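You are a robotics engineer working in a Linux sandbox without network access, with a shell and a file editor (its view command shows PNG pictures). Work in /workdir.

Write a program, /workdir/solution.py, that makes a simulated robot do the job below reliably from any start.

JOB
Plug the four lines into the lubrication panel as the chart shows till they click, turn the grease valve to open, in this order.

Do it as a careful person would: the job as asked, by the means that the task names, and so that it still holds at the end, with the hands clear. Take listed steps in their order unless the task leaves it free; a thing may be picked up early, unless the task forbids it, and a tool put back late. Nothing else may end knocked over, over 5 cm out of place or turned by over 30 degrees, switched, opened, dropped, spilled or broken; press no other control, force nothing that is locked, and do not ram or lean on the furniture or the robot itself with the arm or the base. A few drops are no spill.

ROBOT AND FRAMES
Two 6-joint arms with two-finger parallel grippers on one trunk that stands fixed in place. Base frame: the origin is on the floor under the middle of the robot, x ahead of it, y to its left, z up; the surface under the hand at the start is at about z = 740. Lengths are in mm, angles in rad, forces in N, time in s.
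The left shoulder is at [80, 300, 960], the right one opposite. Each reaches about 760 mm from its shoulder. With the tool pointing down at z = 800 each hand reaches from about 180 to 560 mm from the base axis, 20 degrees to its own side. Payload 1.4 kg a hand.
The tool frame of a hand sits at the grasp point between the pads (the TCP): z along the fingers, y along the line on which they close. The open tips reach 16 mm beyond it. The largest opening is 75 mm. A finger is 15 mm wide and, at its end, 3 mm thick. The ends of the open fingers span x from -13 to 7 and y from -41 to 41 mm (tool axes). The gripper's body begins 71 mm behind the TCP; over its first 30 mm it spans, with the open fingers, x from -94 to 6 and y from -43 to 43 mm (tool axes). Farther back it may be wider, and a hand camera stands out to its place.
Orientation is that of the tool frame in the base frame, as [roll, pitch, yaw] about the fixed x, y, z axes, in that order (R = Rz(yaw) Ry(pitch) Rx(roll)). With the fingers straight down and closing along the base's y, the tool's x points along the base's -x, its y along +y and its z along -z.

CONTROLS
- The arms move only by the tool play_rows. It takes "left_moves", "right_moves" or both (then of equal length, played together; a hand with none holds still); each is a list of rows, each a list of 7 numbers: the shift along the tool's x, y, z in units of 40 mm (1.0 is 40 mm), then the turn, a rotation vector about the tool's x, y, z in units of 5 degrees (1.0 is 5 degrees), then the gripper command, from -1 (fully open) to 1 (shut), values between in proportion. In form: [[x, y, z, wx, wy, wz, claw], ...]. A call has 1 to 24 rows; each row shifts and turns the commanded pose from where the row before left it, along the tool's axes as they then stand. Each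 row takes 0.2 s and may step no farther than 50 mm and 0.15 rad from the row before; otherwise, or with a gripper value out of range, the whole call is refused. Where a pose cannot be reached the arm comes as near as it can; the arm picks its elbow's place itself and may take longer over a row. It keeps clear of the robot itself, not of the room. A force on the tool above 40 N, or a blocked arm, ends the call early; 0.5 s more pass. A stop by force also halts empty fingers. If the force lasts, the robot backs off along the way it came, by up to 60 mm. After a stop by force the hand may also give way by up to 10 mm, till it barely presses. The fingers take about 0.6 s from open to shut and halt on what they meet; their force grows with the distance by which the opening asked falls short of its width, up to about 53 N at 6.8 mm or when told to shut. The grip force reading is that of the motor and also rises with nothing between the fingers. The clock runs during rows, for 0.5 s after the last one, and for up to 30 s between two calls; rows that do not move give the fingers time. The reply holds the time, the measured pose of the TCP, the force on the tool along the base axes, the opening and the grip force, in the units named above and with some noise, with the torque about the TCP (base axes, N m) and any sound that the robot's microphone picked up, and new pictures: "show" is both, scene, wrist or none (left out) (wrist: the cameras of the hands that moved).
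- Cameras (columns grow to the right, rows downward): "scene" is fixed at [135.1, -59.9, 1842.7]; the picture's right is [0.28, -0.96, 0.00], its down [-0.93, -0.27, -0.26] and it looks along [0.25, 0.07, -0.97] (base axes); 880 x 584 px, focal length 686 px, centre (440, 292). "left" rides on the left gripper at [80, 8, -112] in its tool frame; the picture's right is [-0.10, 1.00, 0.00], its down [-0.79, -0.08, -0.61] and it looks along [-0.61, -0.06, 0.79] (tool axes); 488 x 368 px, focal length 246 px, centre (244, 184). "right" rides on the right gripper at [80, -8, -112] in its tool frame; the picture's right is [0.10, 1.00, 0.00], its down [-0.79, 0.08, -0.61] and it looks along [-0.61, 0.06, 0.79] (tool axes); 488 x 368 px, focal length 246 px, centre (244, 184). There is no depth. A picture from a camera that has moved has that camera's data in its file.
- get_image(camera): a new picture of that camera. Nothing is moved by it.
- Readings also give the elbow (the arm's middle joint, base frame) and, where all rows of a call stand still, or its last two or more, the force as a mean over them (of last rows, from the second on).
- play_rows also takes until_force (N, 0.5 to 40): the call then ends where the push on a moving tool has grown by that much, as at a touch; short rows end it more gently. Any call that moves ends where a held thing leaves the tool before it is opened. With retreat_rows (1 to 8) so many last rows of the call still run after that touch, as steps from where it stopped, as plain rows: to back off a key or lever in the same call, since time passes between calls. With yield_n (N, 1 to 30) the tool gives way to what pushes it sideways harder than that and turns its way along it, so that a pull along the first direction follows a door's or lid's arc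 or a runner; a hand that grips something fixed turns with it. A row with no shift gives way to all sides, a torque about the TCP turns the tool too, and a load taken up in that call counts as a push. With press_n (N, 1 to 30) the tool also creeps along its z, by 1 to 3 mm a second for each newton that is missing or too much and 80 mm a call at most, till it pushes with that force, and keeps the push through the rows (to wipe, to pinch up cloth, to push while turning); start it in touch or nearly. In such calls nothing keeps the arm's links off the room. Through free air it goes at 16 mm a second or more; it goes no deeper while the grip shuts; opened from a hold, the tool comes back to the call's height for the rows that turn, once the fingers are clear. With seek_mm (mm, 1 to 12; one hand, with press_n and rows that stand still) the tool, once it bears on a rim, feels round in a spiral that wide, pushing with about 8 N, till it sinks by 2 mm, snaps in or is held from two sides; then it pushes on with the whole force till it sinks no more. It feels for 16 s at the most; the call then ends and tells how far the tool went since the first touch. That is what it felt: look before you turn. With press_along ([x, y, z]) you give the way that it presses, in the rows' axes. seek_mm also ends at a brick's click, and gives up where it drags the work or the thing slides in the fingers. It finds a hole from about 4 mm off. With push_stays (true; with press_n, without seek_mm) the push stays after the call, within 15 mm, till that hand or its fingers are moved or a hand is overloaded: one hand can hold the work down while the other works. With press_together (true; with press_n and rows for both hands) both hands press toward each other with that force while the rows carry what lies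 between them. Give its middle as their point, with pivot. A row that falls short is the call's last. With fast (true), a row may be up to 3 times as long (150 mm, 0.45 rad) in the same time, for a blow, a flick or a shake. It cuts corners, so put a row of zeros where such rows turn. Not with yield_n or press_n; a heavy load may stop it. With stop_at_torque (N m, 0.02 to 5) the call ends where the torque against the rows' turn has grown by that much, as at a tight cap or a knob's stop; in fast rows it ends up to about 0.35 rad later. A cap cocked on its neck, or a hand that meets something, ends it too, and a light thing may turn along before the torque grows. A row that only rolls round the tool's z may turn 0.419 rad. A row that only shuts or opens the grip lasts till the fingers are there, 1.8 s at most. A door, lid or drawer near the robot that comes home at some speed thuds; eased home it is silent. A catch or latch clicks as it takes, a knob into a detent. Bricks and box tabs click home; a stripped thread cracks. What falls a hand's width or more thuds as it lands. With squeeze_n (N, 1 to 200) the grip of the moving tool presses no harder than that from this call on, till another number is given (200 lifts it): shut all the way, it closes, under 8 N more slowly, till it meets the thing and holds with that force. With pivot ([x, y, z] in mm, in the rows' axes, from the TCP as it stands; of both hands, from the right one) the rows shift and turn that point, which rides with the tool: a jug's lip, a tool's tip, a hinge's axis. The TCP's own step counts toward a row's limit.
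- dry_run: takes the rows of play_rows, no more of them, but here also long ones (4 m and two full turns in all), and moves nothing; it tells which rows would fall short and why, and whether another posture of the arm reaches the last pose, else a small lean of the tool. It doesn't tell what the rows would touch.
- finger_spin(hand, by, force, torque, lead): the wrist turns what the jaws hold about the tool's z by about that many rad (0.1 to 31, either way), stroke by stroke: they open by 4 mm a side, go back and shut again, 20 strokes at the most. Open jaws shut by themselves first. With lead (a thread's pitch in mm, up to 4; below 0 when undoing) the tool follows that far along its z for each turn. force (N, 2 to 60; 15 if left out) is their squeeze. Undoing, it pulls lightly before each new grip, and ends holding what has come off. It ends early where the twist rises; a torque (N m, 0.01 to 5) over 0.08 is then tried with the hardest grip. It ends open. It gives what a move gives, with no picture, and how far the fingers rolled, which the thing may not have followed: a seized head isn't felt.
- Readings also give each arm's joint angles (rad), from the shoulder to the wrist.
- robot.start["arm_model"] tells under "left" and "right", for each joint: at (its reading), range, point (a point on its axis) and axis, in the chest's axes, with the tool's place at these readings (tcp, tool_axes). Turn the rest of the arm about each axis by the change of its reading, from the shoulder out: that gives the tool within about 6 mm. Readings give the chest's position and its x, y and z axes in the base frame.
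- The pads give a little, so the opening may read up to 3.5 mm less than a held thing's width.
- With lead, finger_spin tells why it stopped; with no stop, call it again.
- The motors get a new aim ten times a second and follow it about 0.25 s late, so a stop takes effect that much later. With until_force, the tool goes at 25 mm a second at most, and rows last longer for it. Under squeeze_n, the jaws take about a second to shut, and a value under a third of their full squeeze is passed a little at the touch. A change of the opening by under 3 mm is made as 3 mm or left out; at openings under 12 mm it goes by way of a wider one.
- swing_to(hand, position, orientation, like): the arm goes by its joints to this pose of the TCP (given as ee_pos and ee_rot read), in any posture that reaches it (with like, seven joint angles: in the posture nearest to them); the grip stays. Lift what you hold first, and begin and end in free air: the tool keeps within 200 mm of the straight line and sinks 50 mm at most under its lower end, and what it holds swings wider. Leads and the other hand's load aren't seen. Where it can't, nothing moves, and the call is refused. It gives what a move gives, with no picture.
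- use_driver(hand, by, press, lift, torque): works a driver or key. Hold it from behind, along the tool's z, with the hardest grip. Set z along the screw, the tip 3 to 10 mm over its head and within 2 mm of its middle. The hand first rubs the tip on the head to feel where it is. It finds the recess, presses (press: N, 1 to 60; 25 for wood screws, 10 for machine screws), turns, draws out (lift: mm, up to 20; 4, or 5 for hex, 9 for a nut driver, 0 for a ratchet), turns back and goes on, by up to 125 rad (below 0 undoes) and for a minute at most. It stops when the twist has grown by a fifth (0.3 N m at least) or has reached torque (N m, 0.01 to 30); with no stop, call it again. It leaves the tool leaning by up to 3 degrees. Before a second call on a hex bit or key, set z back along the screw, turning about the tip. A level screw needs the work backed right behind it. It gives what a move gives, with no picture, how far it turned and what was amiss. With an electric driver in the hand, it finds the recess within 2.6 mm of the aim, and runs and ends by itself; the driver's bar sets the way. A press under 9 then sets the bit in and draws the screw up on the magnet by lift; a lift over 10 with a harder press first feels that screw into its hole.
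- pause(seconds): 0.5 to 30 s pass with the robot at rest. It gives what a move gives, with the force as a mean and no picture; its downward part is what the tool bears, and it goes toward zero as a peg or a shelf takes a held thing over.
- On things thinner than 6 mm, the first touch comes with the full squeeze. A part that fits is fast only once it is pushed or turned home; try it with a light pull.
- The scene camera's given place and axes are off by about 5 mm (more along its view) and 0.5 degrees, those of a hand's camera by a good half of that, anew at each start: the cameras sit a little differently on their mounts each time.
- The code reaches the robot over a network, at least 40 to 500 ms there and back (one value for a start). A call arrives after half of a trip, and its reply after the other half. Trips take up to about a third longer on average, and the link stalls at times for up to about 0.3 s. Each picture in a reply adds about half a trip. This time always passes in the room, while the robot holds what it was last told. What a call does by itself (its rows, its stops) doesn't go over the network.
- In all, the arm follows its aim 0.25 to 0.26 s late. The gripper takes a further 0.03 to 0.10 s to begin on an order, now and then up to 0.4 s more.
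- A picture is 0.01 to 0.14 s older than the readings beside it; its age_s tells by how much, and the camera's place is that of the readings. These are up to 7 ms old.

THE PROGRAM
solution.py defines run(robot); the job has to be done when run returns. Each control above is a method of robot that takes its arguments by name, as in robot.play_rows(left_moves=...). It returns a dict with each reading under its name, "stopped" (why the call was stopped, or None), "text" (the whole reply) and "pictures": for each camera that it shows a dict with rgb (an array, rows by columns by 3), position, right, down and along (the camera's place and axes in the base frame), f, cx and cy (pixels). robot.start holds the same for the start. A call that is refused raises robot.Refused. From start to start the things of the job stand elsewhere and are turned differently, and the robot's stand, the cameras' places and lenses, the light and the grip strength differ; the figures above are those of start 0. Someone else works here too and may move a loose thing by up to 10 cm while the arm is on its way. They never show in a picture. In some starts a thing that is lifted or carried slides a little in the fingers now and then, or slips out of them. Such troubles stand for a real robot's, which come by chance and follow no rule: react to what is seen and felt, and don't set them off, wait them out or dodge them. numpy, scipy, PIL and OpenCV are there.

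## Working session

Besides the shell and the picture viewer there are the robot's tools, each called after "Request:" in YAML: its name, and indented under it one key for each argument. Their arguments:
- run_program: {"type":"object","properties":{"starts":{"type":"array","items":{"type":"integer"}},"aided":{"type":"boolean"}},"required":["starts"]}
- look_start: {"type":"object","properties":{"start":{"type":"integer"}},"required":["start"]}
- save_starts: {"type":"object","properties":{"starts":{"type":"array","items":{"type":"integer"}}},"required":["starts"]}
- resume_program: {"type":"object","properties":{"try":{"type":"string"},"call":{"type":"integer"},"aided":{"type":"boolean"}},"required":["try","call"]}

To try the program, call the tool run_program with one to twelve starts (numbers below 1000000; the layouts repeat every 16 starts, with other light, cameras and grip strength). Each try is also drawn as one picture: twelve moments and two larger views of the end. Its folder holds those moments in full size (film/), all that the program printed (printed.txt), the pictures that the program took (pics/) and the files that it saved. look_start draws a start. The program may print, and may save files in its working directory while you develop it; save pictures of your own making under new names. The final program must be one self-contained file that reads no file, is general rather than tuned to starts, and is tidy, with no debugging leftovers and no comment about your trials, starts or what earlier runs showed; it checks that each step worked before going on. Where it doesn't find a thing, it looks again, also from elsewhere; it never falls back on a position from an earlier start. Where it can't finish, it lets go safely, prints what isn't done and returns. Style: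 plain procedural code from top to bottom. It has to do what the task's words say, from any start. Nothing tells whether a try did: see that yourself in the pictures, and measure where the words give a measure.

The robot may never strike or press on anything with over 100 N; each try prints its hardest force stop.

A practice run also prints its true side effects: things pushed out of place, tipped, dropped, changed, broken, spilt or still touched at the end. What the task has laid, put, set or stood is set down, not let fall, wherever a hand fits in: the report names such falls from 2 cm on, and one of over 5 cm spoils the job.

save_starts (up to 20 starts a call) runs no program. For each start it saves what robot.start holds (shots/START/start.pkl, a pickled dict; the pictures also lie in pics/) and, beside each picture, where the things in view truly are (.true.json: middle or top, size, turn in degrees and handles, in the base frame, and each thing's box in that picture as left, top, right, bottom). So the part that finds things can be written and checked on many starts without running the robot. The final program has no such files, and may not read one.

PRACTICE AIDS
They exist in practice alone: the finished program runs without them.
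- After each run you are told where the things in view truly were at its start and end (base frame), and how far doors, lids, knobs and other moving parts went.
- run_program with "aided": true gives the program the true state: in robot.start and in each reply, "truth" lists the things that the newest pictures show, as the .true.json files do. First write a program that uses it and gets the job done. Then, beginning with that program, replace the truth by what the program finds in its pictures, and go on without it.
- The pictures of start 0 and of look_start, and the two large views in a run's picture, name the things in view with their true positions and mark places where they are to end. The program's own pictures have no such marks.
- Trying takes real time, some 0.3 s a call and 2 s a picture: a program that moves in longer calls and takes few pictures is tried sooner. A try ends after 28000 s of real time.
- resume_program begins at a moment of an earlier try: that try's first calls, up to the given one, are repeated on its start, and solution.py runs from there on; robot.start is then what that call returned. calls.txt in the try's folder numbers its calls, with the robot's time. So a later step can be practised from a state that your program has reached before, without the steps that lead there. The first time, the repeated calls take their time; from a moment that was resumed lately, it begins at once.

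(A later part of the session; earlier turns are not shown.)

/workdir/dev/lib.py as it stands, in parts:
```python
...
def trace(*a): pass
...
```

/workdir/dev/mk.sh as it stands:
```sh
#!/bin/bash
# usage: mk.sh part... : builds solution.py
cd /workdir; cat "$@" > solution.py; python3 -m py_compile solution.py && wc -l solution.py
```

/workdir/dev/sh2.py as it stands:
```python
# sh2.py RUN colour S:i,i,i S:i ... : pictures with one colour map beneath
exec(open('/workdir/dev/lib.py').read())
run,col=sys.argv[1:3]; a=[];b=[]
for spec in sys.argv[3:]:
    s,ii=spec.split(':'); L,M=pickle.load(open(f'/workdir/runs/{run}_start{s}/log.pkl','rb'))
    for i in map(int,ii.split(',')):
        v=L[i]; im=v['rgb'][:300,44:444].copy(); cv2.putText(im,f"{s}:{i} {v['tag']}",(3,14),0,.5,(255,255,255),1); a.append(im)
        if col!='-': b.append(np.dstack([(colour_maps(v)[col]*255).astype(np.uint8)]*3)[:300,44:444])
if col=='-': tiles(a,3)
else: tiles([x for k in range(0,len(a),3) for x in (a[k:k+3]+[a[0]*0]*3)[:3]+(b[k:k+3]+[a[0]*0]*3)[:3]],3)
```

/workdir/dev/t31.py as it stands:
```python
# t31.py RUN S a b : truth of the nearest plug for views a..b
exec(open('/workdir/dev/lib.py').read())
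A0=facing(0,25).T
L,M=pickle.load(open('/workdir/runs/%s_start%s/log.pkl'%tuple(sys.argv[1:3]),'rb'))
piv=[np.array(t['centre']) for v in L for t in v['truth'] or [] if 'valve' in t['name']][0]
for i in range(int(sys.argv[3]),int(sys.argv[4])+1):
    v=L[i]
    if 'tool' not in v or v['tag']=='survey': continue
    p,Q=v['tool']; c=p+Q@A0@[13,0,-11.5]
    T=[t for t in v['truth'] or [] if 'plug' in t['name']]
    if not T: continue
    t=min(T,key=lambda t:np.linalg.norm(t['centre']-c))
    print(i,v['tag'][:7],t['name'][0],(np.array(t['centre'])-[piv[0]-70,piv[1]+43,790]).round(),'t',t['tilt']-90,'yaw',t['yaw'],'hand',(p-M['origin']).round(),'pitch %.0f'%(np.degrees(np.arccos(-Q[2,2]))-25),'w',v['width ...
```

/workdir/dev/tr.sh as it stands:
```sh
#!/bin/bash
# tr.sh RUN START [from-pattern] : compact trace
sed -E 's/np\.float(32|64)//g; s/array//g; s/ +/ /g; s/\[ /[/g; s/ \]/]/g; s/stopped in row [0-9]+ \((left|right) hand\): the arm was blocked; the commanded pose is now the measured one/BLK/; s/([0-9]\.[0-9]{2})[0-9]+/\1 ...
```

```bash
cd /workdir && dev/tr.sh 022 111 | sed -n '/plug blue 3/,/plug blue 7/p' | cut -c1-250; python3 dev/t31.py 022 111 74 86; python3 dev/t31.py 022 2 66 93 | grep -v line_up; python3 - <<'E'
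import glob,re,numpy as np
num=lambda l:[float(x) for x in re.findall(r'-?\d+\.?\d*',l.split('#')[0])]
D=[]
for f in sorted(glob.glob('/workdir/runs/02[12]_start*/trace.txt')):
    for l in open(f):
        if l.startswith('line'): h=num(l)[0]
        if l.startswith('entry'): e=num(l)[0]
        if l.startswith('push') and 'True' in l: D.append((num(l)[1]-e,num(l)[1]-26-h))
D=np.array(D); print(np.sort(D[:,0]).round(1)); print(np.percentile(D[:,1],[0,5,25,50,75,95,100]).round(1))
E
free -g | head -2
```

```text
== plug blue 3 444.10 #71; 
seen blue 2.10 [-98.23 -339.66] -82.56 #74; 
seen blue 1.96 [-77.57 166.12] 82.89; close 2.13 [0.94 -0.24] -0.34 0 crowd 0.00; touch 0.35 0.00; width 14.40; held [13.54 0.23 -10.56] 0.50; land [-110. 410.] 0.00 #76; 
line [11.04 0.17 -11.32] 0.26 0 12.70 #77; 
line [6.11 0.21 -13.01] 0.37 0 12.70 #78; 
line [5.99 0.07 -13.37] 0.37 0 12.70 #79; 
line [6.18 0.03 -13.68] 0.36 0 12.70; rest [-130. 360. 85.] #80; 
seen blue 2.09 [-108.22 -308.49] -17.24 #83; 
seen blue 2.08 [-126. -363.08] -76.68; close 2.11 [0.94 0.48] -0.48 0 crowd 0.00; touch 0.33 0.00; width 14.40; held [12.84 0.2 -10.32] 0.49; land [-100. 430.] 0.00 #85; 
line [13.32 0.57 -10.65] 0.41 1 14.40; ray [4.22 0.94 -0.1]; entry [10.19 2.61 -0.59]; push 23 [15.6 2.67 -1.11] True #87; 
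== plug blue 7 592.10 #87; 
74 look_cl b [ -97. -339.  -43.] t 0 yaw 101.0 hand [ -98. -323.   19.] pitch -0 w 28.1
75 pick b [-102. -340.  -25.] t 0 yaw 13.0 hand [-104. -327.  -14.] pitch 0 w 14.4
76 line_up b [-54.  21.  -1.] t 30 yaw -125.0 hand [-66.  18.  10.] pitch 3 w 12.7
77 line_up b [-53.  22.   2.] t 30 yaw -125.0 hand [-65.  20.  12.] pitch 3 w 12.7
78 line_up b [-48.  22.   2.] t 30 yaw -125.0 hand [-59.  19.  13.] pitch 3 w 12.7
79 line_up b [-48.  23.   4.] t 30 yaw -125.0 hand [-59.  21.  15.] pitch 3 w 12.7
83 look_cl b [-125. -362.  -43.] t 0 yaw -167.0 hand [-127. -346.   12.] pitch -1 w 28.1
84 pick b [-132. -362.  -24.] t 0 yaw -150.0 hand [-135. -349.  -13.] pitch -0 w 14.4
85 line_up b [-51.  24.   0.] t 0 yaw -92.0 hand [-63.  21.  11.] pitch 3 w 14.4
86 mouth b [-28.  22.   1.] t 0 yaw -92.0 hand [-41.  19.  11.] pitch 3 w 14.4
67 look_cl g [ -72. -351.  -42.] t -6 yaw 37.0 hand [ -77. -336.   13.] pitch 0 w 28.1
68 pick g [ -78. -353.  -22.] t -6 yaw 35.0 hand [ -85. -337.  -11.] pitch 4 w 14.3
70 mouth g [ -31. -150.   -1.] t -9 yaw 95.0 hand [ -44. -149.   11.] pitch 0 w 14.3
72 mouth g [ -31. -152.   -4.] t -9 yaw 95.0 hand [ -45. -150.    8.] pitch -0 w 14.3
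74 mouth g [ -31. -151.    1.] t -10 yaw 95.0 hand [ -44. -150.   13.] pitch -0 w 14.3
76 mouth g [ -32. -150.   -2.] t -9 yaw 95.0 hand [ -45. -149.   10.] pitch -0 w 14.3
78 mouth g [ -31. -152.   -2.] t -10 yaw 95.0 hand [ -44. -151.   10.] pitch -0 w 14.3
80 mouth g [ -30. -151.    3.] t -9 yaw 95.0 hand [ -43. -151.   15.] pitch 0 w 14.3
82 mouth g [ -31. -151.   -5.] t -10 yaw 95.0 hand [ -44. -150.    7.] pitch -0 w 14.3
86 look_cl g [-115. -354.  -42.] t 5 yaw 24.0 hand [-120. -344.   14.] pitch -0 w 31.1
87 pick g [-124. -358.  -19.] t 5 yaw 13.0 hand [-125. -341.   -8.] pitch 0 w 14.6
89 mouth g [ -27. -150.    1.] t 5 yaw 88.0 hand [ -42. -149.   12.] pitch -0 w 14.3
91 mouth g [ -28. -150.   -1.] t 1 yaw 91.0 hand [ -43. -149.   10.] pitch -0 w 14.3
93 mouth g [ -29. -149.    3.] t 1 yaw 91.0 hand [ -43. -148.   14.] pitch -0 w 14.3
[ 4.6  4.6  4.9  4.9  5.   5.   5.   5.2  5.2  5.2  5.3  5.3  5.3  5.3
  5.3  5.4  5.4  5.4  5.4  5.4  5.4  5.4  5.5  5.5  5.5  5.5  5.5  5.5
  5.6  5.6  5.6  5.6  5.6  5.6  5.6  5.6  5.6  5.6  5.7  5.7  5.7  5.7
  5.7  5.7  5.7  5.7  5.8  5.8  5.8  5.8  5.8  5.8  5.8  5.8  5.9  5.9
  5.9  5.9  5.9  5.9  5.9  5.9  5.9  6.   6.   6.   6.   6.1  6.1  6.1
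  6.1  6.1  6.1  6.1  6.2  6.2  6.2  6.2  6.2  6.2  6.2  6.3  6.3  6.3
  6.3  6.3  6.3  6.4  6.4  6.4  6.4  6.4  6.4  6.4  6.5  6.5  6.5  6.5
  6.6  6.6  6.7  6.7  6.7  6.7  6.8  6.8  6.9  7.   7.1  7.2  7.3  7.4
  7.4  7.4  7.4  7.7  8.1  8.2  8.3  9.1  9.1  9.2  9.8  9.9 10.1 10.4
 10.4 10.6 10.7]
[-28.9 -26.4 -25.  -23.8 -22.2 -20.1 -18.1]
               total        used        free      shared  buff/cache   available
Mem:               3           0           2           0           0           3
```

```bash
cd /workdir && dev/tr.sh 021 102 | sed -n '/clear yellow/,/plug red 2/p' | cut -c1-300; dev/tr.sh 022 102 | sed -n '/clear yellow/,/plug red 2/p' | cut -c1-400; dev/tr.sh 021 102 | sed -n '/plug yellow 4/,/plug yellow 0/p' | cut -c1-200;  python3 dev/sh2.py 021 - 102:14,15,20,24,25,29
```

```text
== clear yellow; rest [-70. 330. 85.]; shift yellow [-85. -50.] 72.00 180 (15, 0) 160; runs 0; rest [-70. 330. 85.]; shift yellow [-90. -75.] 84.00 180 (25, 0) 160; runs 2; hose (15, 0) -0.34 4.40 #26; 
seen yellow 1.98 [-91.05 65.7] -85.73 #29; 
seen yellow 1.89 [-87.87 216.89] -84.89 #29; 
seen yellow 1.87 [-77.54 -63.38] -88.28 #29; 
seen yellow 1.64 [-83.44 301.24] 97.92 #29; 
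seen yellow 1.60 [-154.04 436.89] 148.08; rest [-115. 330. 85.]; shift yellow [-87.5 50.] 102.00 180 (5, 0) 160; runs 0 #30; 
== plug red 2 142.10 #30; 
== clear yellow; rest [-70. 330. 85.]; shift yellow [-82.5 -45.] 72.00 180 (15, 0) 160; runs 0; rest [-70. 330. 85.]; shift yellow [-87.5 -65.] 78.00 180 (25, 0) 160; runs 0; rest [-70. 330. 85.]; shift yellow [-62.5 -17.5] 48.00 0 (5, 0) 160; runs 1; hose (5, 0) 1.51 0.40 #30; 
== plug red 2 128.50 #30; 
== plug yellow 4 561.80 #115; 
seen yellow 2.00 [-92.52 317.06] 76.39 #118; 
seen yellow 1.94 [-101.81 -153.63] -86.98; close 1.89 [3.04 -0.] -0.09 0 crowd 0.00; touch 0.63; width 14.40; held [12.78 0.99 -10.94] 0.33; land [-110. 390.] 0.00 #120; 
line [11.59 0.37 -10.98] 0.31 1 14.40; ray [1.92 0.01 -1.77]; entry [8.63 -0.95 -1.07]; push 23 [15.41 -0.65 -0.91] True #122; 
== plug yellow 0 1017.40 #122; 
```

View /workdir/v/a.png

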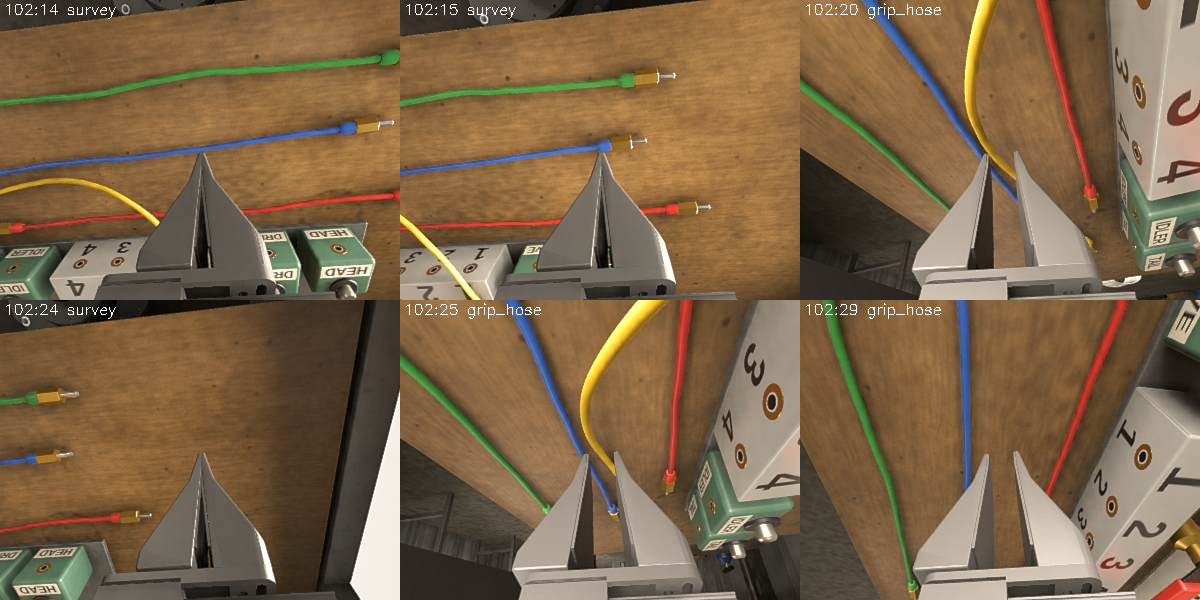

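View /workdir/runs/022_start102/film/00_0s.png

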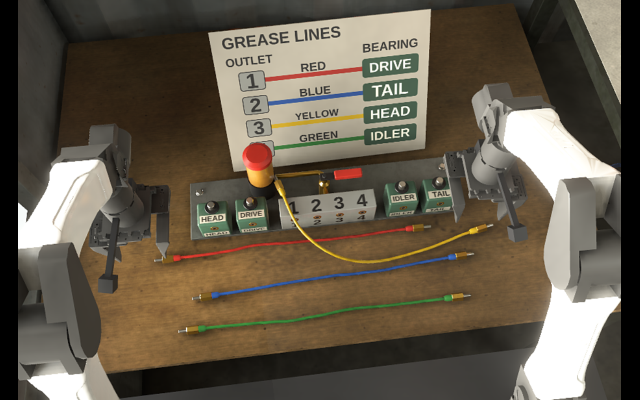

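```bash
cd /workdir; ls; ls dev; wc -l dev/p*.py dev/devtools.py; cat dev/dev.sh
```

```text
__pycache__
dev
pics
runs
shots
solution.py
start0
v
allv.pkl
base.py
c1.py
c2.py
c3.py
c4.py
data.py
dev.sh
devtools.py
e1.py
e10.py
e11.py
e12.py
e13.py
e2.py
e3.py
e4.py
e5.py
e6.py
e7.py
e8.py
e9.py
hover.pkl
inhand.py
k1.py
k2.py
lib.py
m1.py
m2.py
m3.py
m4.py
m5.py
mk.sh
mkset.py
old_p3.py
p1_arm.py
p2_panel.py
p3_plug.py
p4_hand.py
p5_job.py
p6_valve.py
p7_run.py
rc0.pkl
rc1.pkl
rc10.pkl
rc11.pkl
rc12.pkl
rc13.pkl
rc14.pkl
rc15.pkl
rc2.pkl
rc3.pkl
rc4.pkl
rc5.pkl
rc6.pkl
rc7.pkl
rc8.pkl
rc9.pkl
recal.py
set.pkl
sh2.py
sheet.py
sum.py
t1.py
t10.py
t11.py
t12.py
t13.py
t14.py
t15.py
t16.py
t17.py
t18.py
t19.py
t2.py
t20.py
t21.py
t22.py
t23.py
t24.py
t25.py
t26.py
t27.py
t28.py
t29.py
t3.py
t30.py
t31.py
t32.py
t33.py
t4.py
t5.py
t6.py
t7.py
t8.py
t9.py
tex.png
tr.sh
views.pkl
w.py
  270 dev/p1_arm.py
  212 dev/p2_panel.py
  193 dev/p3_plug.py
  319 dev/p4_hand.py
  162 dev/p5_job.py
   56 dev/p6_valve.py
  106 dev/p7_run.py
   44 dev/devtools.py
 1362 total
#!/bin/bash
cd /workdir; dev/mk.sh dev/p[1-7]_*.py dev/devtools.py
```

```bash
cd /workdir; cat dev/p1_arm.py dev/p2_panel.py
```

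```text
"""Plugs the four grease lines into the lubrication panel as its chart shows, then opens the grease valve.

Lengths are in mm. Headings and tilts are in degrees: heading 0 is straight ahead, and a tilted hand
points forward and down, which keeps its wedge-shaped fingers off the panel.
"""
import itertools

import cv2
import numpy as np
from scipy.optimize import least_squares
from scipy.spatial.transform import Rotation

UP = np.array([0.0, 0.0, 1.0])
AHEAD = np.array([1.0, 0.0, 0.0])

# The panel, measured from the middle of its row of sockets.
SOCKET_Y = np.array([225, 150, 67.5, 22.5, -22.5, -67.5, -150, -225])
SOCKET_HEIGHT = 50.0
VALVE_PIVOT = np.array([70.0, 0.0, 36.0])
LEVER_HALF_WIDTH = 10.0
NOMINAL_TABLE = 740.0

# What the hands must keep off, as boxes: base plate, blocks, their nipples, reservoir, and the room's sides.
OBSTACLES = np.array([[(-6, -285, -60), (135, 285, -42)], [(-3, -257, -60), (60, 257, 22)],
                      [(10, -240, -60), (40, -135, 40)], [(10, 135, -60), (40, 240, 40)],
                      [(40, 75, -60), (115, 145, 108)], [(-500, 545, -60), (500, 900, 900)],
                      [(-500, -900, -60), (500, -560, 100)]], float)

# The chart: each line's outlet and its bearing, as places in the row of sockets.
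SOCKET_NAMES = ['HEAD', 'DRIVE', '1', '2', '3', '4', 'IDLER', 'TAIL']
CHART = dict(red=('1', 'DRIVE'), blue=('2', 'TAIL'), yellow=('3', 'HEAD'), green=('4', 'IDLER'))
LINES = {colour: [SOCKET_NAMES.index(name) for name in ends] for colour, ends in CHART.items()}

# A plug's parts as (place along it from its middle, radius).
BOOT = [(-26, 4), (-20, 6), (-12, 6)]
NUT = [(-12, 8.08), (10, 8.08)]
PIN = [(10, 2.75), (24.5, 2.75), (26, 1.2)]

# The arms: moving joints, their errors, and the hand.
JOINTS = [0, 1, 3, 4, 5, 6]
ERROR_SPREAD = np.r_[0.5, 0.5, 0.5, 4.0, 2.0, 3.0, [2.5] * 3, [0.3] * 3, [1.5] * 3]
SAG_PER_NM = np.radians([0.0, 0.05, 0.015, 0.35, 0.9, 0.0])
STIFFNESS = np.array([80.0, 80.0, 80.0, 10.0, 10.0, 10.0])
BASE_PLAY = np.radians(0.11)
FULL_OPENING = 75.0
GRIP_OPENING = 28.0
GRIP_TILT = 25.0
GRIP_BEHIND = 14.5
HOSE_OPENING = 15.0
HOSE_SQUEEZE = 18.0
FULL_SQUEEZE = 200.0


# ---------------------------------------------------------------- geometry

def turn(vector):
    return cv2.Rodrigues(np.asarray(vector, float))[0]


def turn_of(matrix):
    return Rotation.from_matrix(matrix).as_rotvec()


def unit(vector):
    return vector / np.linalg.norm(vector)


def wrap(degrees):
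    return (degrees + 180) % 360 - 180


def level(heading):
    return np.array([np.cos(np.radians(heading)), np.sin(np.radians(heading)), 0.0 * heading])


def heading_of(vector):
    return np.degrees(np.arctan2(vector[1], vector[0]))


def facing(heading, tilt, roll=0.0):
    """The tool's orientation for a heading, a tilt, and a roll about the heading."""
    return Rotation.from_euler('yxz', [-tilt, roll, heading], degrees=True).as_matrix() @ np.diag([-1.0, 1.0, -1.0])


# ---------------------------------------------------------------- arm model

def make_arm(robot, name):
    model = robot.start['arm_model'][name]
    chest = np.array(robot.start['chest position'])
    axes = np.array(model['axis'], float)[JOINTS]
    arm = dict(robot=robot, name=name, side=1 if name == 'left' else -1,
               axes=axes / np.linalg.norm(axes, axis=1)[:, None], points=np.array(model['point'])[JOINTS] + chest,
               home=np.array(model['at'])[JOINTS], limits=np.array(model['range'])[JOINTS],
               home_tcp=np.array(model['tcp']) + chest,
               home_axes=Rotation.from_matrix(np.array(model['tool_axes']).T).as_matrix(),
               errors=np.zeros(len(ERROR_SPREAD)), shift=np.zeros(3), sightings=[], play=0.0, opening=FULL_OPENING,
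               clicked=False)
    arm['q'] = arm['home']
    note_reply(arm, robot.start)
    arm['aim'] = arm['read']
    return arm


def forward(arm, q):
    """Tool position and axes as the motors would read them, with each joint's axis and a point on it."""
    rot, shift, axes, points = np.eye(3), np.zeros(3), [], []
    for axis, point, angle in zip(arm['axes'], arm['points'], q - arm['home']):
        axes.append(rot @ axis)
        points.append(rot @ point + shift)
        step = turn(axis * angle)
        shift = shift + rot @ (point - step @ point)
        rot = rot @ step
    return rot @ arm['home_tcp'] + shift, rot @ arm['home_axes'], np.array(axes), np.array(points)


def posture(arm, q, play=0.0):
    """What the error model needs to know of a posture: the joints' lines, and their sag and play."""
    tcp, rot, axes, points = forward(arm, q)
    centres = np.array([(points[1] + points[2]) / 2, (points[2] + points[3]) / 2, points[4], points[5],
                        tcp + rot @ [-44, 0, -95]])
    weights = 9.81 * np.array([1.3, 0.9, 0.45, 0.4, 0.7])
    levers = np.array([weights[max(j - 1, 0):] @ (centres[max(j - 1, 0):] - points[j]) for j in range(6)])
    torques = (levers[:, 0] * axes[:, 1] - levers[:, 1] * axes[:, 0]) / 1000
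    return dict(axes=axes, points=points, give=SAG_PER_NM * torques + np.r_[play, np.zeros(5)])


def bend(stance, errors, position, rot):
    """Moves a pose on the hand by the joints' errors."""
    angles = np.radians(errors[:6]) + stance['give']
    for j in range(5, -1, -1):
        step = turn(stance['axes'][j] * angles[j])
        position, rot = stance['points'][j] + step @ (position - stance['points'][j]), step @ rot
    return position, rot


def zero_shift(arm, errors):
    """The joints' errors leave the TCP nearly right in the home posture; this is the shift that says so."""
    stance = dict(axes=arm['axes'], points=arm['points'], give=np.zeros(6))
    return arm['home_tcp'] - bend(stance, errors, arm['home_tcp'], np.eye(3))[0] + errors[12:15]


def true_pose(arm):
    position, rot = bend(posture(arm, arm['q'], arm['play']), arm['errors'], *arm['read'])
    return position + arm['shift'], rot


def solve_arm(arm, position, rot, q, margin=0.03):
    """Joint readings that bring the hand truly to a pose, or near it, and whether they get there."""
    low, high = arm['limits'][:, 0] + margin, arm['limits'][:, 1] - margin
    low[2] = 0.65
    give = None
    for _ in range(25):
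        if give is None:
            give = np.radians(arm['errors'][:6]) + posture(arm, q, arm['play'])['give']
            fresh = True
        tcp, axes_now, axes, points = forward(arm, q + give)
        miss = np.r_[(position - arm['shift'] - tcp) / 300, turn_of(rot @ axes_now.T)]
        if np.abs(miss).max() < 2e-4:
            if fresh:
                return q, True
            give = None
            continue
        jacobian = np.r_[np.cross(axes, tcp - points).T / 300, axes.T]
        step = np.linalg.solve(jacobian.T @ jacobian + 1e-3 * np.eye(6), jacobian.T @ miss)
        before, q = q, np.clip(q + step * min(1.0, 0.5 / np.abs(step).max()), low, high)
        fresh = False
        if np.abs(q - before).max() < 1e-5:
            break
    return q, False


def reaches(arm, position, rot, margin=0.08):
    """Whether the arm can take this pose with some room left in its joints."""
    azimuth = heading_of(position - arm['points'][0])
    seed = arm['home'].copy()
    seed[0] += np.radians(azimuth) * arm['axes'][0, 2]
    seed[5] += np.radians(np.clip(wrap(heading_of(np.cross(rot[:, 1], UP)) - azimuth), -110, 110)) * arm['axes'][5, 2]
    q, reached = solve_arm(arm, position, rot, seed, margin)
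    return reached and 0.8 < q[2] < 2.55


# ---------------------------------------------------------------- moving

def note_reply(arm, reply):
    name = arm['name']
    q = np.array(reply[name + '_joint angles'])[JOINTS]
    arm['play'] = float(np.clip(arm['play'] - (q[0] - arm['q'][0]), -BASE_PLAY, BASE_PLAY))
    arm['q'] = q
    arm['read'] = (np.array(reply[name + '_ee_pos'], float),
                   Rotation.from_euler('xyz', reply[name + '_ee_rot']).as_matrix())
    arm['width'] = reply[name + '_gripper_width']
    arm['force'] = np.array(reply[name + '_ft_force'], float)
    arm['clicked'] = arm['clicked'] or 'snap' in reply.get('text', '')


def play(arm, aims, show='none', **options):
    """Plays one row for each commanded pose, and returns the last reply."""
    rows, (position, rot) = [], arm['aim']
    claw = float(np.clip(1 - 2 * arm['opening'] / FULL_OPENING, -1, 1))
    for next_position, next_rot in aims:
        shift, twist = next_position - position, turn_of(rot.T @ next_rot)
        count = max(1, int(np.ceil(max(np.linalg.norm(shift) / 48, np.linalg.norm(twist) / 0.145))))
        for k in range(count):
            local = (rot @ turn(twist * k / count)).T @ shift / count
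            rows.append([*map(float, local / 40), *map(float, np.degrees(twist) / count / 5), claw])
        position, rot = next_position, next_rot
    arm['aim'] = (position, rot)
    for first in range(0, len(rows), 24):
        reply = arm['robot'].play_rows(**{arm['name'] + '_moves': rows[first:first + 24]}, show=show, **options)
        note_reply(arm, reply)
        if reply['stopped'] or 'out of reach' in reply['text']:
            arm['aim'] = arm['read']
            break
    return reply


def hold(arm, rows=1, **options):
    return play(arm, [arm['aim']] * rows, **options)


def set_opening(arm, opening, rows=3, **options):
    arm['opening'] = opening
    return hold(arm, rows, **options)


def move(arm, *poses, step=45.0):
    """Takes the hand along straight lines through true poses; tells whether it went unhindered."""
    (position, rot), q, aims = true_pose(arm), arm['q'], []
    for goal, goal_rot in poses:
        # The heading turns the way that the wrist can follow, which is not always the shorter one.
        ends = []
        for point, axes in ((position, rot), (goal, goal_rot)):
            azimuth, heading = heading_of(point - arm['points'][0]), heading_of(np.cross(axes[:, 1], UP))
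            ends.append(np.radians(azimuth + wrap(heading - azimuth)))
        swing = ends[1] - ends[0]
        lean = turn_of(rot.T @ turn(-swing * UP) @ goal_rot)
        count = int(np.ceil(max(np.linalg.norm(goal - position) / step,
                                np.hypot(swing, np.linalg.norm(lean)) / (0.003 * step), 1)))
        for share in np.arange(1, count + 1) / count:
            q, _ = solve_arm(arm, position + share * (goal - position),
                             turn(share * swing * UP) @ rot @ turn(share * lean), q)
            aims.append(forward(arm, q)[:2])
        position, rot = goal, goal_rot
    reply = play(arm, aims)
    (aim, aim_rot), (read, read_rot) = arm['aim'], arm['read']
    if np.linalg.norm(aim - read) > 7 or np.linalg.norm(turn_of(aim_rot.T @ read_rot)) > 0.02:
        arm['aim'] = arm['read']
    return not reply['stopped'] and np.linalg.norm(true_pose(arm)[0] - position) < 12


def nudge(arm, shift, twist=np.zeros(3), rows=1, **options):
    """Shifts and turns the commanded pose, in the base's axes."""
    position, rot = arm['aim']
    shares = np.arange(1, rows + 1) / rows
    return play(arm, [(position + shift * share, turn(twist * share) @ rot) for share in shares], **options)


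def travel(cell, arm, position, rot):
    """Takes the empty hand up over everything on the table, across, and down to a pose."""
    start, start_rot = true_pose(arm)
    height = cell['table'] + 125
    return move(arm, (np.r_[start[:2], max(start[2], height)], start_rot),
                (np.r_[position[:2], max(position[2], height)], rot), (position, rot))


def park(cell, arm):
    side = arm['side']
    rest = np.array([300.0, side * np.clip(side * cell['origin'][1] + 380, 370, 470), cell['table'] + 135])
    if np.linalg.norm(true_pose(arm)[0] - rest) > 15:
        travel(cell, arm, rest, facing(0, -10))
# ---------------------------------------------------------------- pictures

def view_of(picture):
    return dict(rgb=picture['rgb'], f=picture['f'], centre=np.array([picture['cx'], picture['cy']]) - 0.5,
                eye=np.array(picture['position'], float),
                axes=np.c_[picture['right'], picture['down'], picture['along']])


def place_camera(view, errors, shift):
    """Puts a hand camera's view where the arm's errors truly leave it."""
    eye, axes, tool = view['as_read']
    eye, axes = bend(view['stance'], errors, eye + tool @ errors[6:9],
                     turn(tool @ np.radians(errors[9:12])) @ axes)
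    view['eye'], view['axes'] = eye + shift, axes


def look(arm):
    """A picture from the hand's camera, taken at rest."""
    view = view_of(hold(arm, show='wrist')['pictures'][arm['name']])
    view['as_read'] = (view['eye'], view['axes'], arm['read'][1])
    view['stance'] = posture(arm, arm['q'], arm['play'])
    view['tool'] = true_pose(arm)
    view['width'] = arm['width']
    place_camera(view, arm['errors'], arm['shift'])
    return view


def project(view, points):
    local = (points - view['eye']) @ view['axes']
    return local[..., :2] / np.maximum(local[..., 2:], 1.0) * view['f'] + view['centre']


def in_picture(view, points):
    pixels = project(view, points)
    return ((pixels > 0) & (pixels < np.array(view['rgb'].shape[1::-1]) - 1)).all(-1)


def sample(image, pixels, method=cv2.INTER_LINEAR):
    """The image's values at a 2D array of pixels; zero outside it."""
    pixels = np.clip(pixels, -5000, 5000).astype(np.float32)
    return np.concatenate([cv2.remap(image, part[..., 0], part[..., 1], method)
                           for part in np.split(pixels, range(30000, len(pixels), 30000))])


def shares(rgb):
    """Each colour's share of a pixel's brightness."""
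    rgb = rgb.astype(np.float32)
    return (rgb + 6) / (rgb.sum(-1, keepdims=True) + 18)


# ---------------------------------------------------------------- the panel

def find_panel_roughly(views):
    """Where the green blocks, the grey manifold and the red lever fit the pictures best."""
    bearings = SOCKET_Y[np.abs(SOCKET_Y) > 100]
    green = [(x, y + dy, z) for y in bearings for dy in (-19, 19) for x, z in ((0, -5), (0, 10), (32, 20), (45, 20))]
    grey = [(x, y, z) for y in (-88, -45, 0, 45, 88) for x, z in ((0, -20), (0, 10), (10, 20), (35, 20))]
    red = [(72, y, 43) for y in (-35, -50, -65)]
    xs, ys = np.meshgrid(np.arange(340, 640, 5.0), np.arange(-260, 260, 5.0))
    origins = np.c_[xs.ravel(), ys.ravel(), np.full(xs.size, NOMINAL_TABLE + SOCKET_HEIGHT)]
    total = 0.0
    for view in views:
        r, g, b = shares(view['rgb']).transpose(2, 0, 1)
        maps = ((g - r > 0.04) & (g > b), (np.abs(r - b) < 0.07) & (g - r < 0.04), (r - g > 0.28))
        for mask, points, weight in zip(maps, (green, grey, red), (1.0, 0.3, 0.3)):
            blurred = cv2.GaussianBlur(mask.astype(np.float32), (0, 0), 2.5)
            total = total + weight * sample(blurred, project(view, origins[:, None] + points)).mean(1)
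    return origins[total.argmax()]


def face_picture(view, origin, ys, zs):
    """The view straightened onto the plane of the sockets."""
    y, z = np.meshgrid(ys, zs)
    points = origin + np.stack([0 * y, y, z], -1)
    return sample(view['rgb'], project(view, points), cv2.INTER_CUBIC).astype(np.float32)


def ring_likeness(face, scale):
    """How well each place of a straightened view looks like a socket: a dark hole in a brass ring."""
    def disc(radius):
        grid = np.arange(-round(radius * scale), round(radius * scale) + 1) / scale
        return np.hypot(*np.meshgrid(grid, grid))

    radii = disc(5.4)
    pattern = np.where(radii < 3, 0, np.where(radii < 4.2, 1, 0.5)).astype(np.float32)
    pattern = cv2.GaussianBlur(pattern, (0, 0), 0.7 * scale)
    grey = cv2.GaussianBlur(face.mean(2), (0, 0), 0.5 * scale)
    likeness = cv2.matchTemplate(np.pad(grey, len(radii) // 2, 'edge'), pattern, cv2.TM_CCOEFF_NORMED)
    radii = disc(13)
    ring, around = 1.0 * ((radii > 4.5) & (radii < 7.5)), 1.0 * ((radii > 10) & (radii < 13))
    r, g, b = shares(face).transpose(2, 0, 1)
    brass = cv2.filter2D(r - b, -1, ring / ring.sum() - around / around.sum())
    on_green = cv2.filter2D(g - r, -1, around / around.sum()) > 0.04
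    return likeness * (brass > 0.03), on_green


def match_socket_row(view, origin):
    """Tells the sockets apart in a view whose place is known only roughly: (socket, pixel) pairs."""
    ys, zs = np.arange(350, -350, -1.0), np.arange(100, -100, -1.0)
    likeness, on_green = ring_likeness(face_picture(view, origin, ys, zs), 1)
    rows, cols = np.nonzero((likeness == cv2.dilate(likeness, np.ones((9, 9)))) & (likeness > 0.45))
    keep = np.argsort(-likeness[rows, cols])[:14]
    rows, cols = rows[keep], cols[keep]
    spots = ys[cols] + 1j * zs[rows]
    wrong_block = 100.0 * (on_green[rows, cols] != (np.abs(SOCKET_Y) > 100)[:, None])
    best, pairs = 0.0, []
    for a, b in itertools.permutations(range(len(spots)), 2):
        for s, t in itertools.combinations(range(8), 2):
            stretch = (spots[a] - spots[b]) / (SOCKET_Y[s] - SOCKET_Y[t])
            if abs(stretch - 1) > 0.3:
                continue
            expected = spots[a] + stretch * (SOCKET_Y - SOCKET_Y[s])
            gaps = np.abs(expected[:, None] - spots) + wrong_block
            found = np.nonzero(gaps.min(1) < 9)[0]
            score = (1 - gaps.min(1)[found] / 30).sum() - np.abs(expected - SOCKET_Y).mean() / 100
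            if score > best:
                best, pairs = score, [(k, spots[gaps[k].argmin()]) for k in found]
    return [(k, project(view, origin + [0, spot.real, spot.imag])) for k, spot in pairs] if len(pairs) >= 4 else []


def sight_sockets(view, origin, within, sockets=range(8)):
    """The open sockets that show near their expected places, to a fraction of a pixel: (socket, pixel) pairs."""
    scale, pairs = 3, []
    offsets = np.arange((within + 13) * scale, -(within + 13) * scale - 1, -1) / scale
    for k in sockets:
        face = face_picture(view, origin, SOCKET_Y[k] + offsets, offsets)
        likeness = ring_likeness(face, scale)[0][13 * scale:-13 * scale, 13 * scale:-13 * scale]
        i, j = np.unravel_index(likeness.argmax(), likeness.shape)
        if likeness[i, j] < 0.7 or min(i, j) == 0 or max(i, j) == len(likeness) - 1:
            continue
        row, col = likeness[i, j - 1:j + 2], likeness[i - 1:i + 2, j]
        dj, di = (0.5 * (v[0] - v[2]) / (v[0] - 2 * v[1] + v[2] - 1e-9) for v in (row, col))
        spot = origin + [0, SOCKET_Y[k] + within - (j + dj) / scale, within - (i + di) / scale]
        if in_picture(view, spot + [[0, 8, 8], [0, -8, -8], [0, 8, -8], [0, -8, 8]]).all():
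            pairs.append((k, project(view, spot)))
    return pairs


def fit_arms(cell):
    """Fits both arms' errors and the panel's place to all the sockets sighted so far."""
    arms, size = cell['arms'], len(ERROR_SPREAD)

    def misses(x):
        origin = x[-3:]
        out = [(origin - cell['rough_origin']) / [30, 30, 5]]
        for n, arm in enumerate(arms):
            errors = x[n * size:(n + 1) * size]
            shift = zero_shift(arm, errors)
            out.append(errors / ERROR_SPREAD)
            for view, pairs in arm['sightings']:
                place_camera(view, errors, shift)
                points = origin + np.array([[0, SOCKET_Y[k], 0] for k, _ in pairs])
                miss = (project(view, points) - [pixel for _, pixel in pairs]).ravel() / 0.5
                out.append(miss / (1 + (miss / 3) ** 2) ** 0.25)
        return np.concatenate(out)

    x = least_squares(misses, np.r_[arms[0]['errors'], arms[1]['errors'], cell['origin']], max_nfev=25,
                      x_scale=np.r_[ERROR_SPREAD, ERROR_SPREAD, 3, 3, 3], diff_step=None).x
    misses(x)
    cell['origin'], cell['table'] = x[-3:], x[-1] - SOCKET_HEIGHT
    for n, arm in enumerate(arms):
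        arm['errors'] = x[n * size:(n + 1) * size]
        arm['shift'] = zero_shift(arm, arm['errors'])


def calibrate(cell, arm):
    """Looks at the sockets from several postures to learn where this arm's hand and camera truly are."""
    side, good = arm['side'], 0
    stations = [(-75, 45, 60, 0, 28, 0), (-60, 160, 50, 0, 30, 0), (-55, 130, 105, -28, 2, 0),
                (-70, 30, 70, 32, 22, 0), (-90, 185, 65, -42, 35, 0), (-130, 90, 100, 0, 12, 0),
                (-50, 110, 45, 8, 38, 12), (-50, 0, 60, -10, 22, -10),
                (-60, 90, 50, 0, 30, 0), (-50, -30, 50, 0, 32, 0), (-60, 130, 80, 20, 15, 0)]
    for n, (x, y, z, heading, tilt, roll) in enumerate(stations):
        position, rot = cell['origin'] + [x, side * y, z], facing(side * heading, tilt, side * roll)
        if good >= 7 or n - good > 6 or not reaches(arm, position, rot):
            continue
        move(arm, (position, rot))
        view = look(arm)
        pairs = (sight_sockets(view, cell['origin'], 14 if good > 2 else 22) if good
                 else match_socket_row(view, cell['origin']))
        if len(pairs) < 2:
            continue
        for _ in range(2):
            arm['sightings'] = arm['sightings'][:good] + [(view, pairs)]
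            fit_arms(cell)
            pairs = sight_sockets(view, cell['origin'], 4) or pairs
        good += 1
    park(cell, arm)
    return good >= 3


def find_panel(cell, robot):
    """Finds the panel and calibrates both arms at it; where that fails, it looks again from elsewhere."""
    views = [view_of(picture) for picture in robot.start['pictures'].values()]
    for ahead in (330.0, 400.0, None):
        cell['origin'] = cell['rough_origin'] = find_panel_roughly(views)
        cell['table'] = NOMINAL_TABLE
        for arm in cell['arms']:
            arm.update(errors=np.zeros(len(ERROR_SPREAD)), shift=np.zeros(3), sightings=[])
        if all(calibrate(cell, arm) for arm in cell['arms']):
            return True
        if ahead is None:
            return False
        views = []
        for arm in cell['arms']:
            for out in (100, 260):
                travel(cell, arm, np.array([ahead, arm['side'] * out, NOMINAL_TABLE + 190]), facing(0, 10))
                views.append(look(arm))
            park(cell, arm)
        views.append(view_of(robot.get_image(camera='scene')['pictures']['scene']))
```

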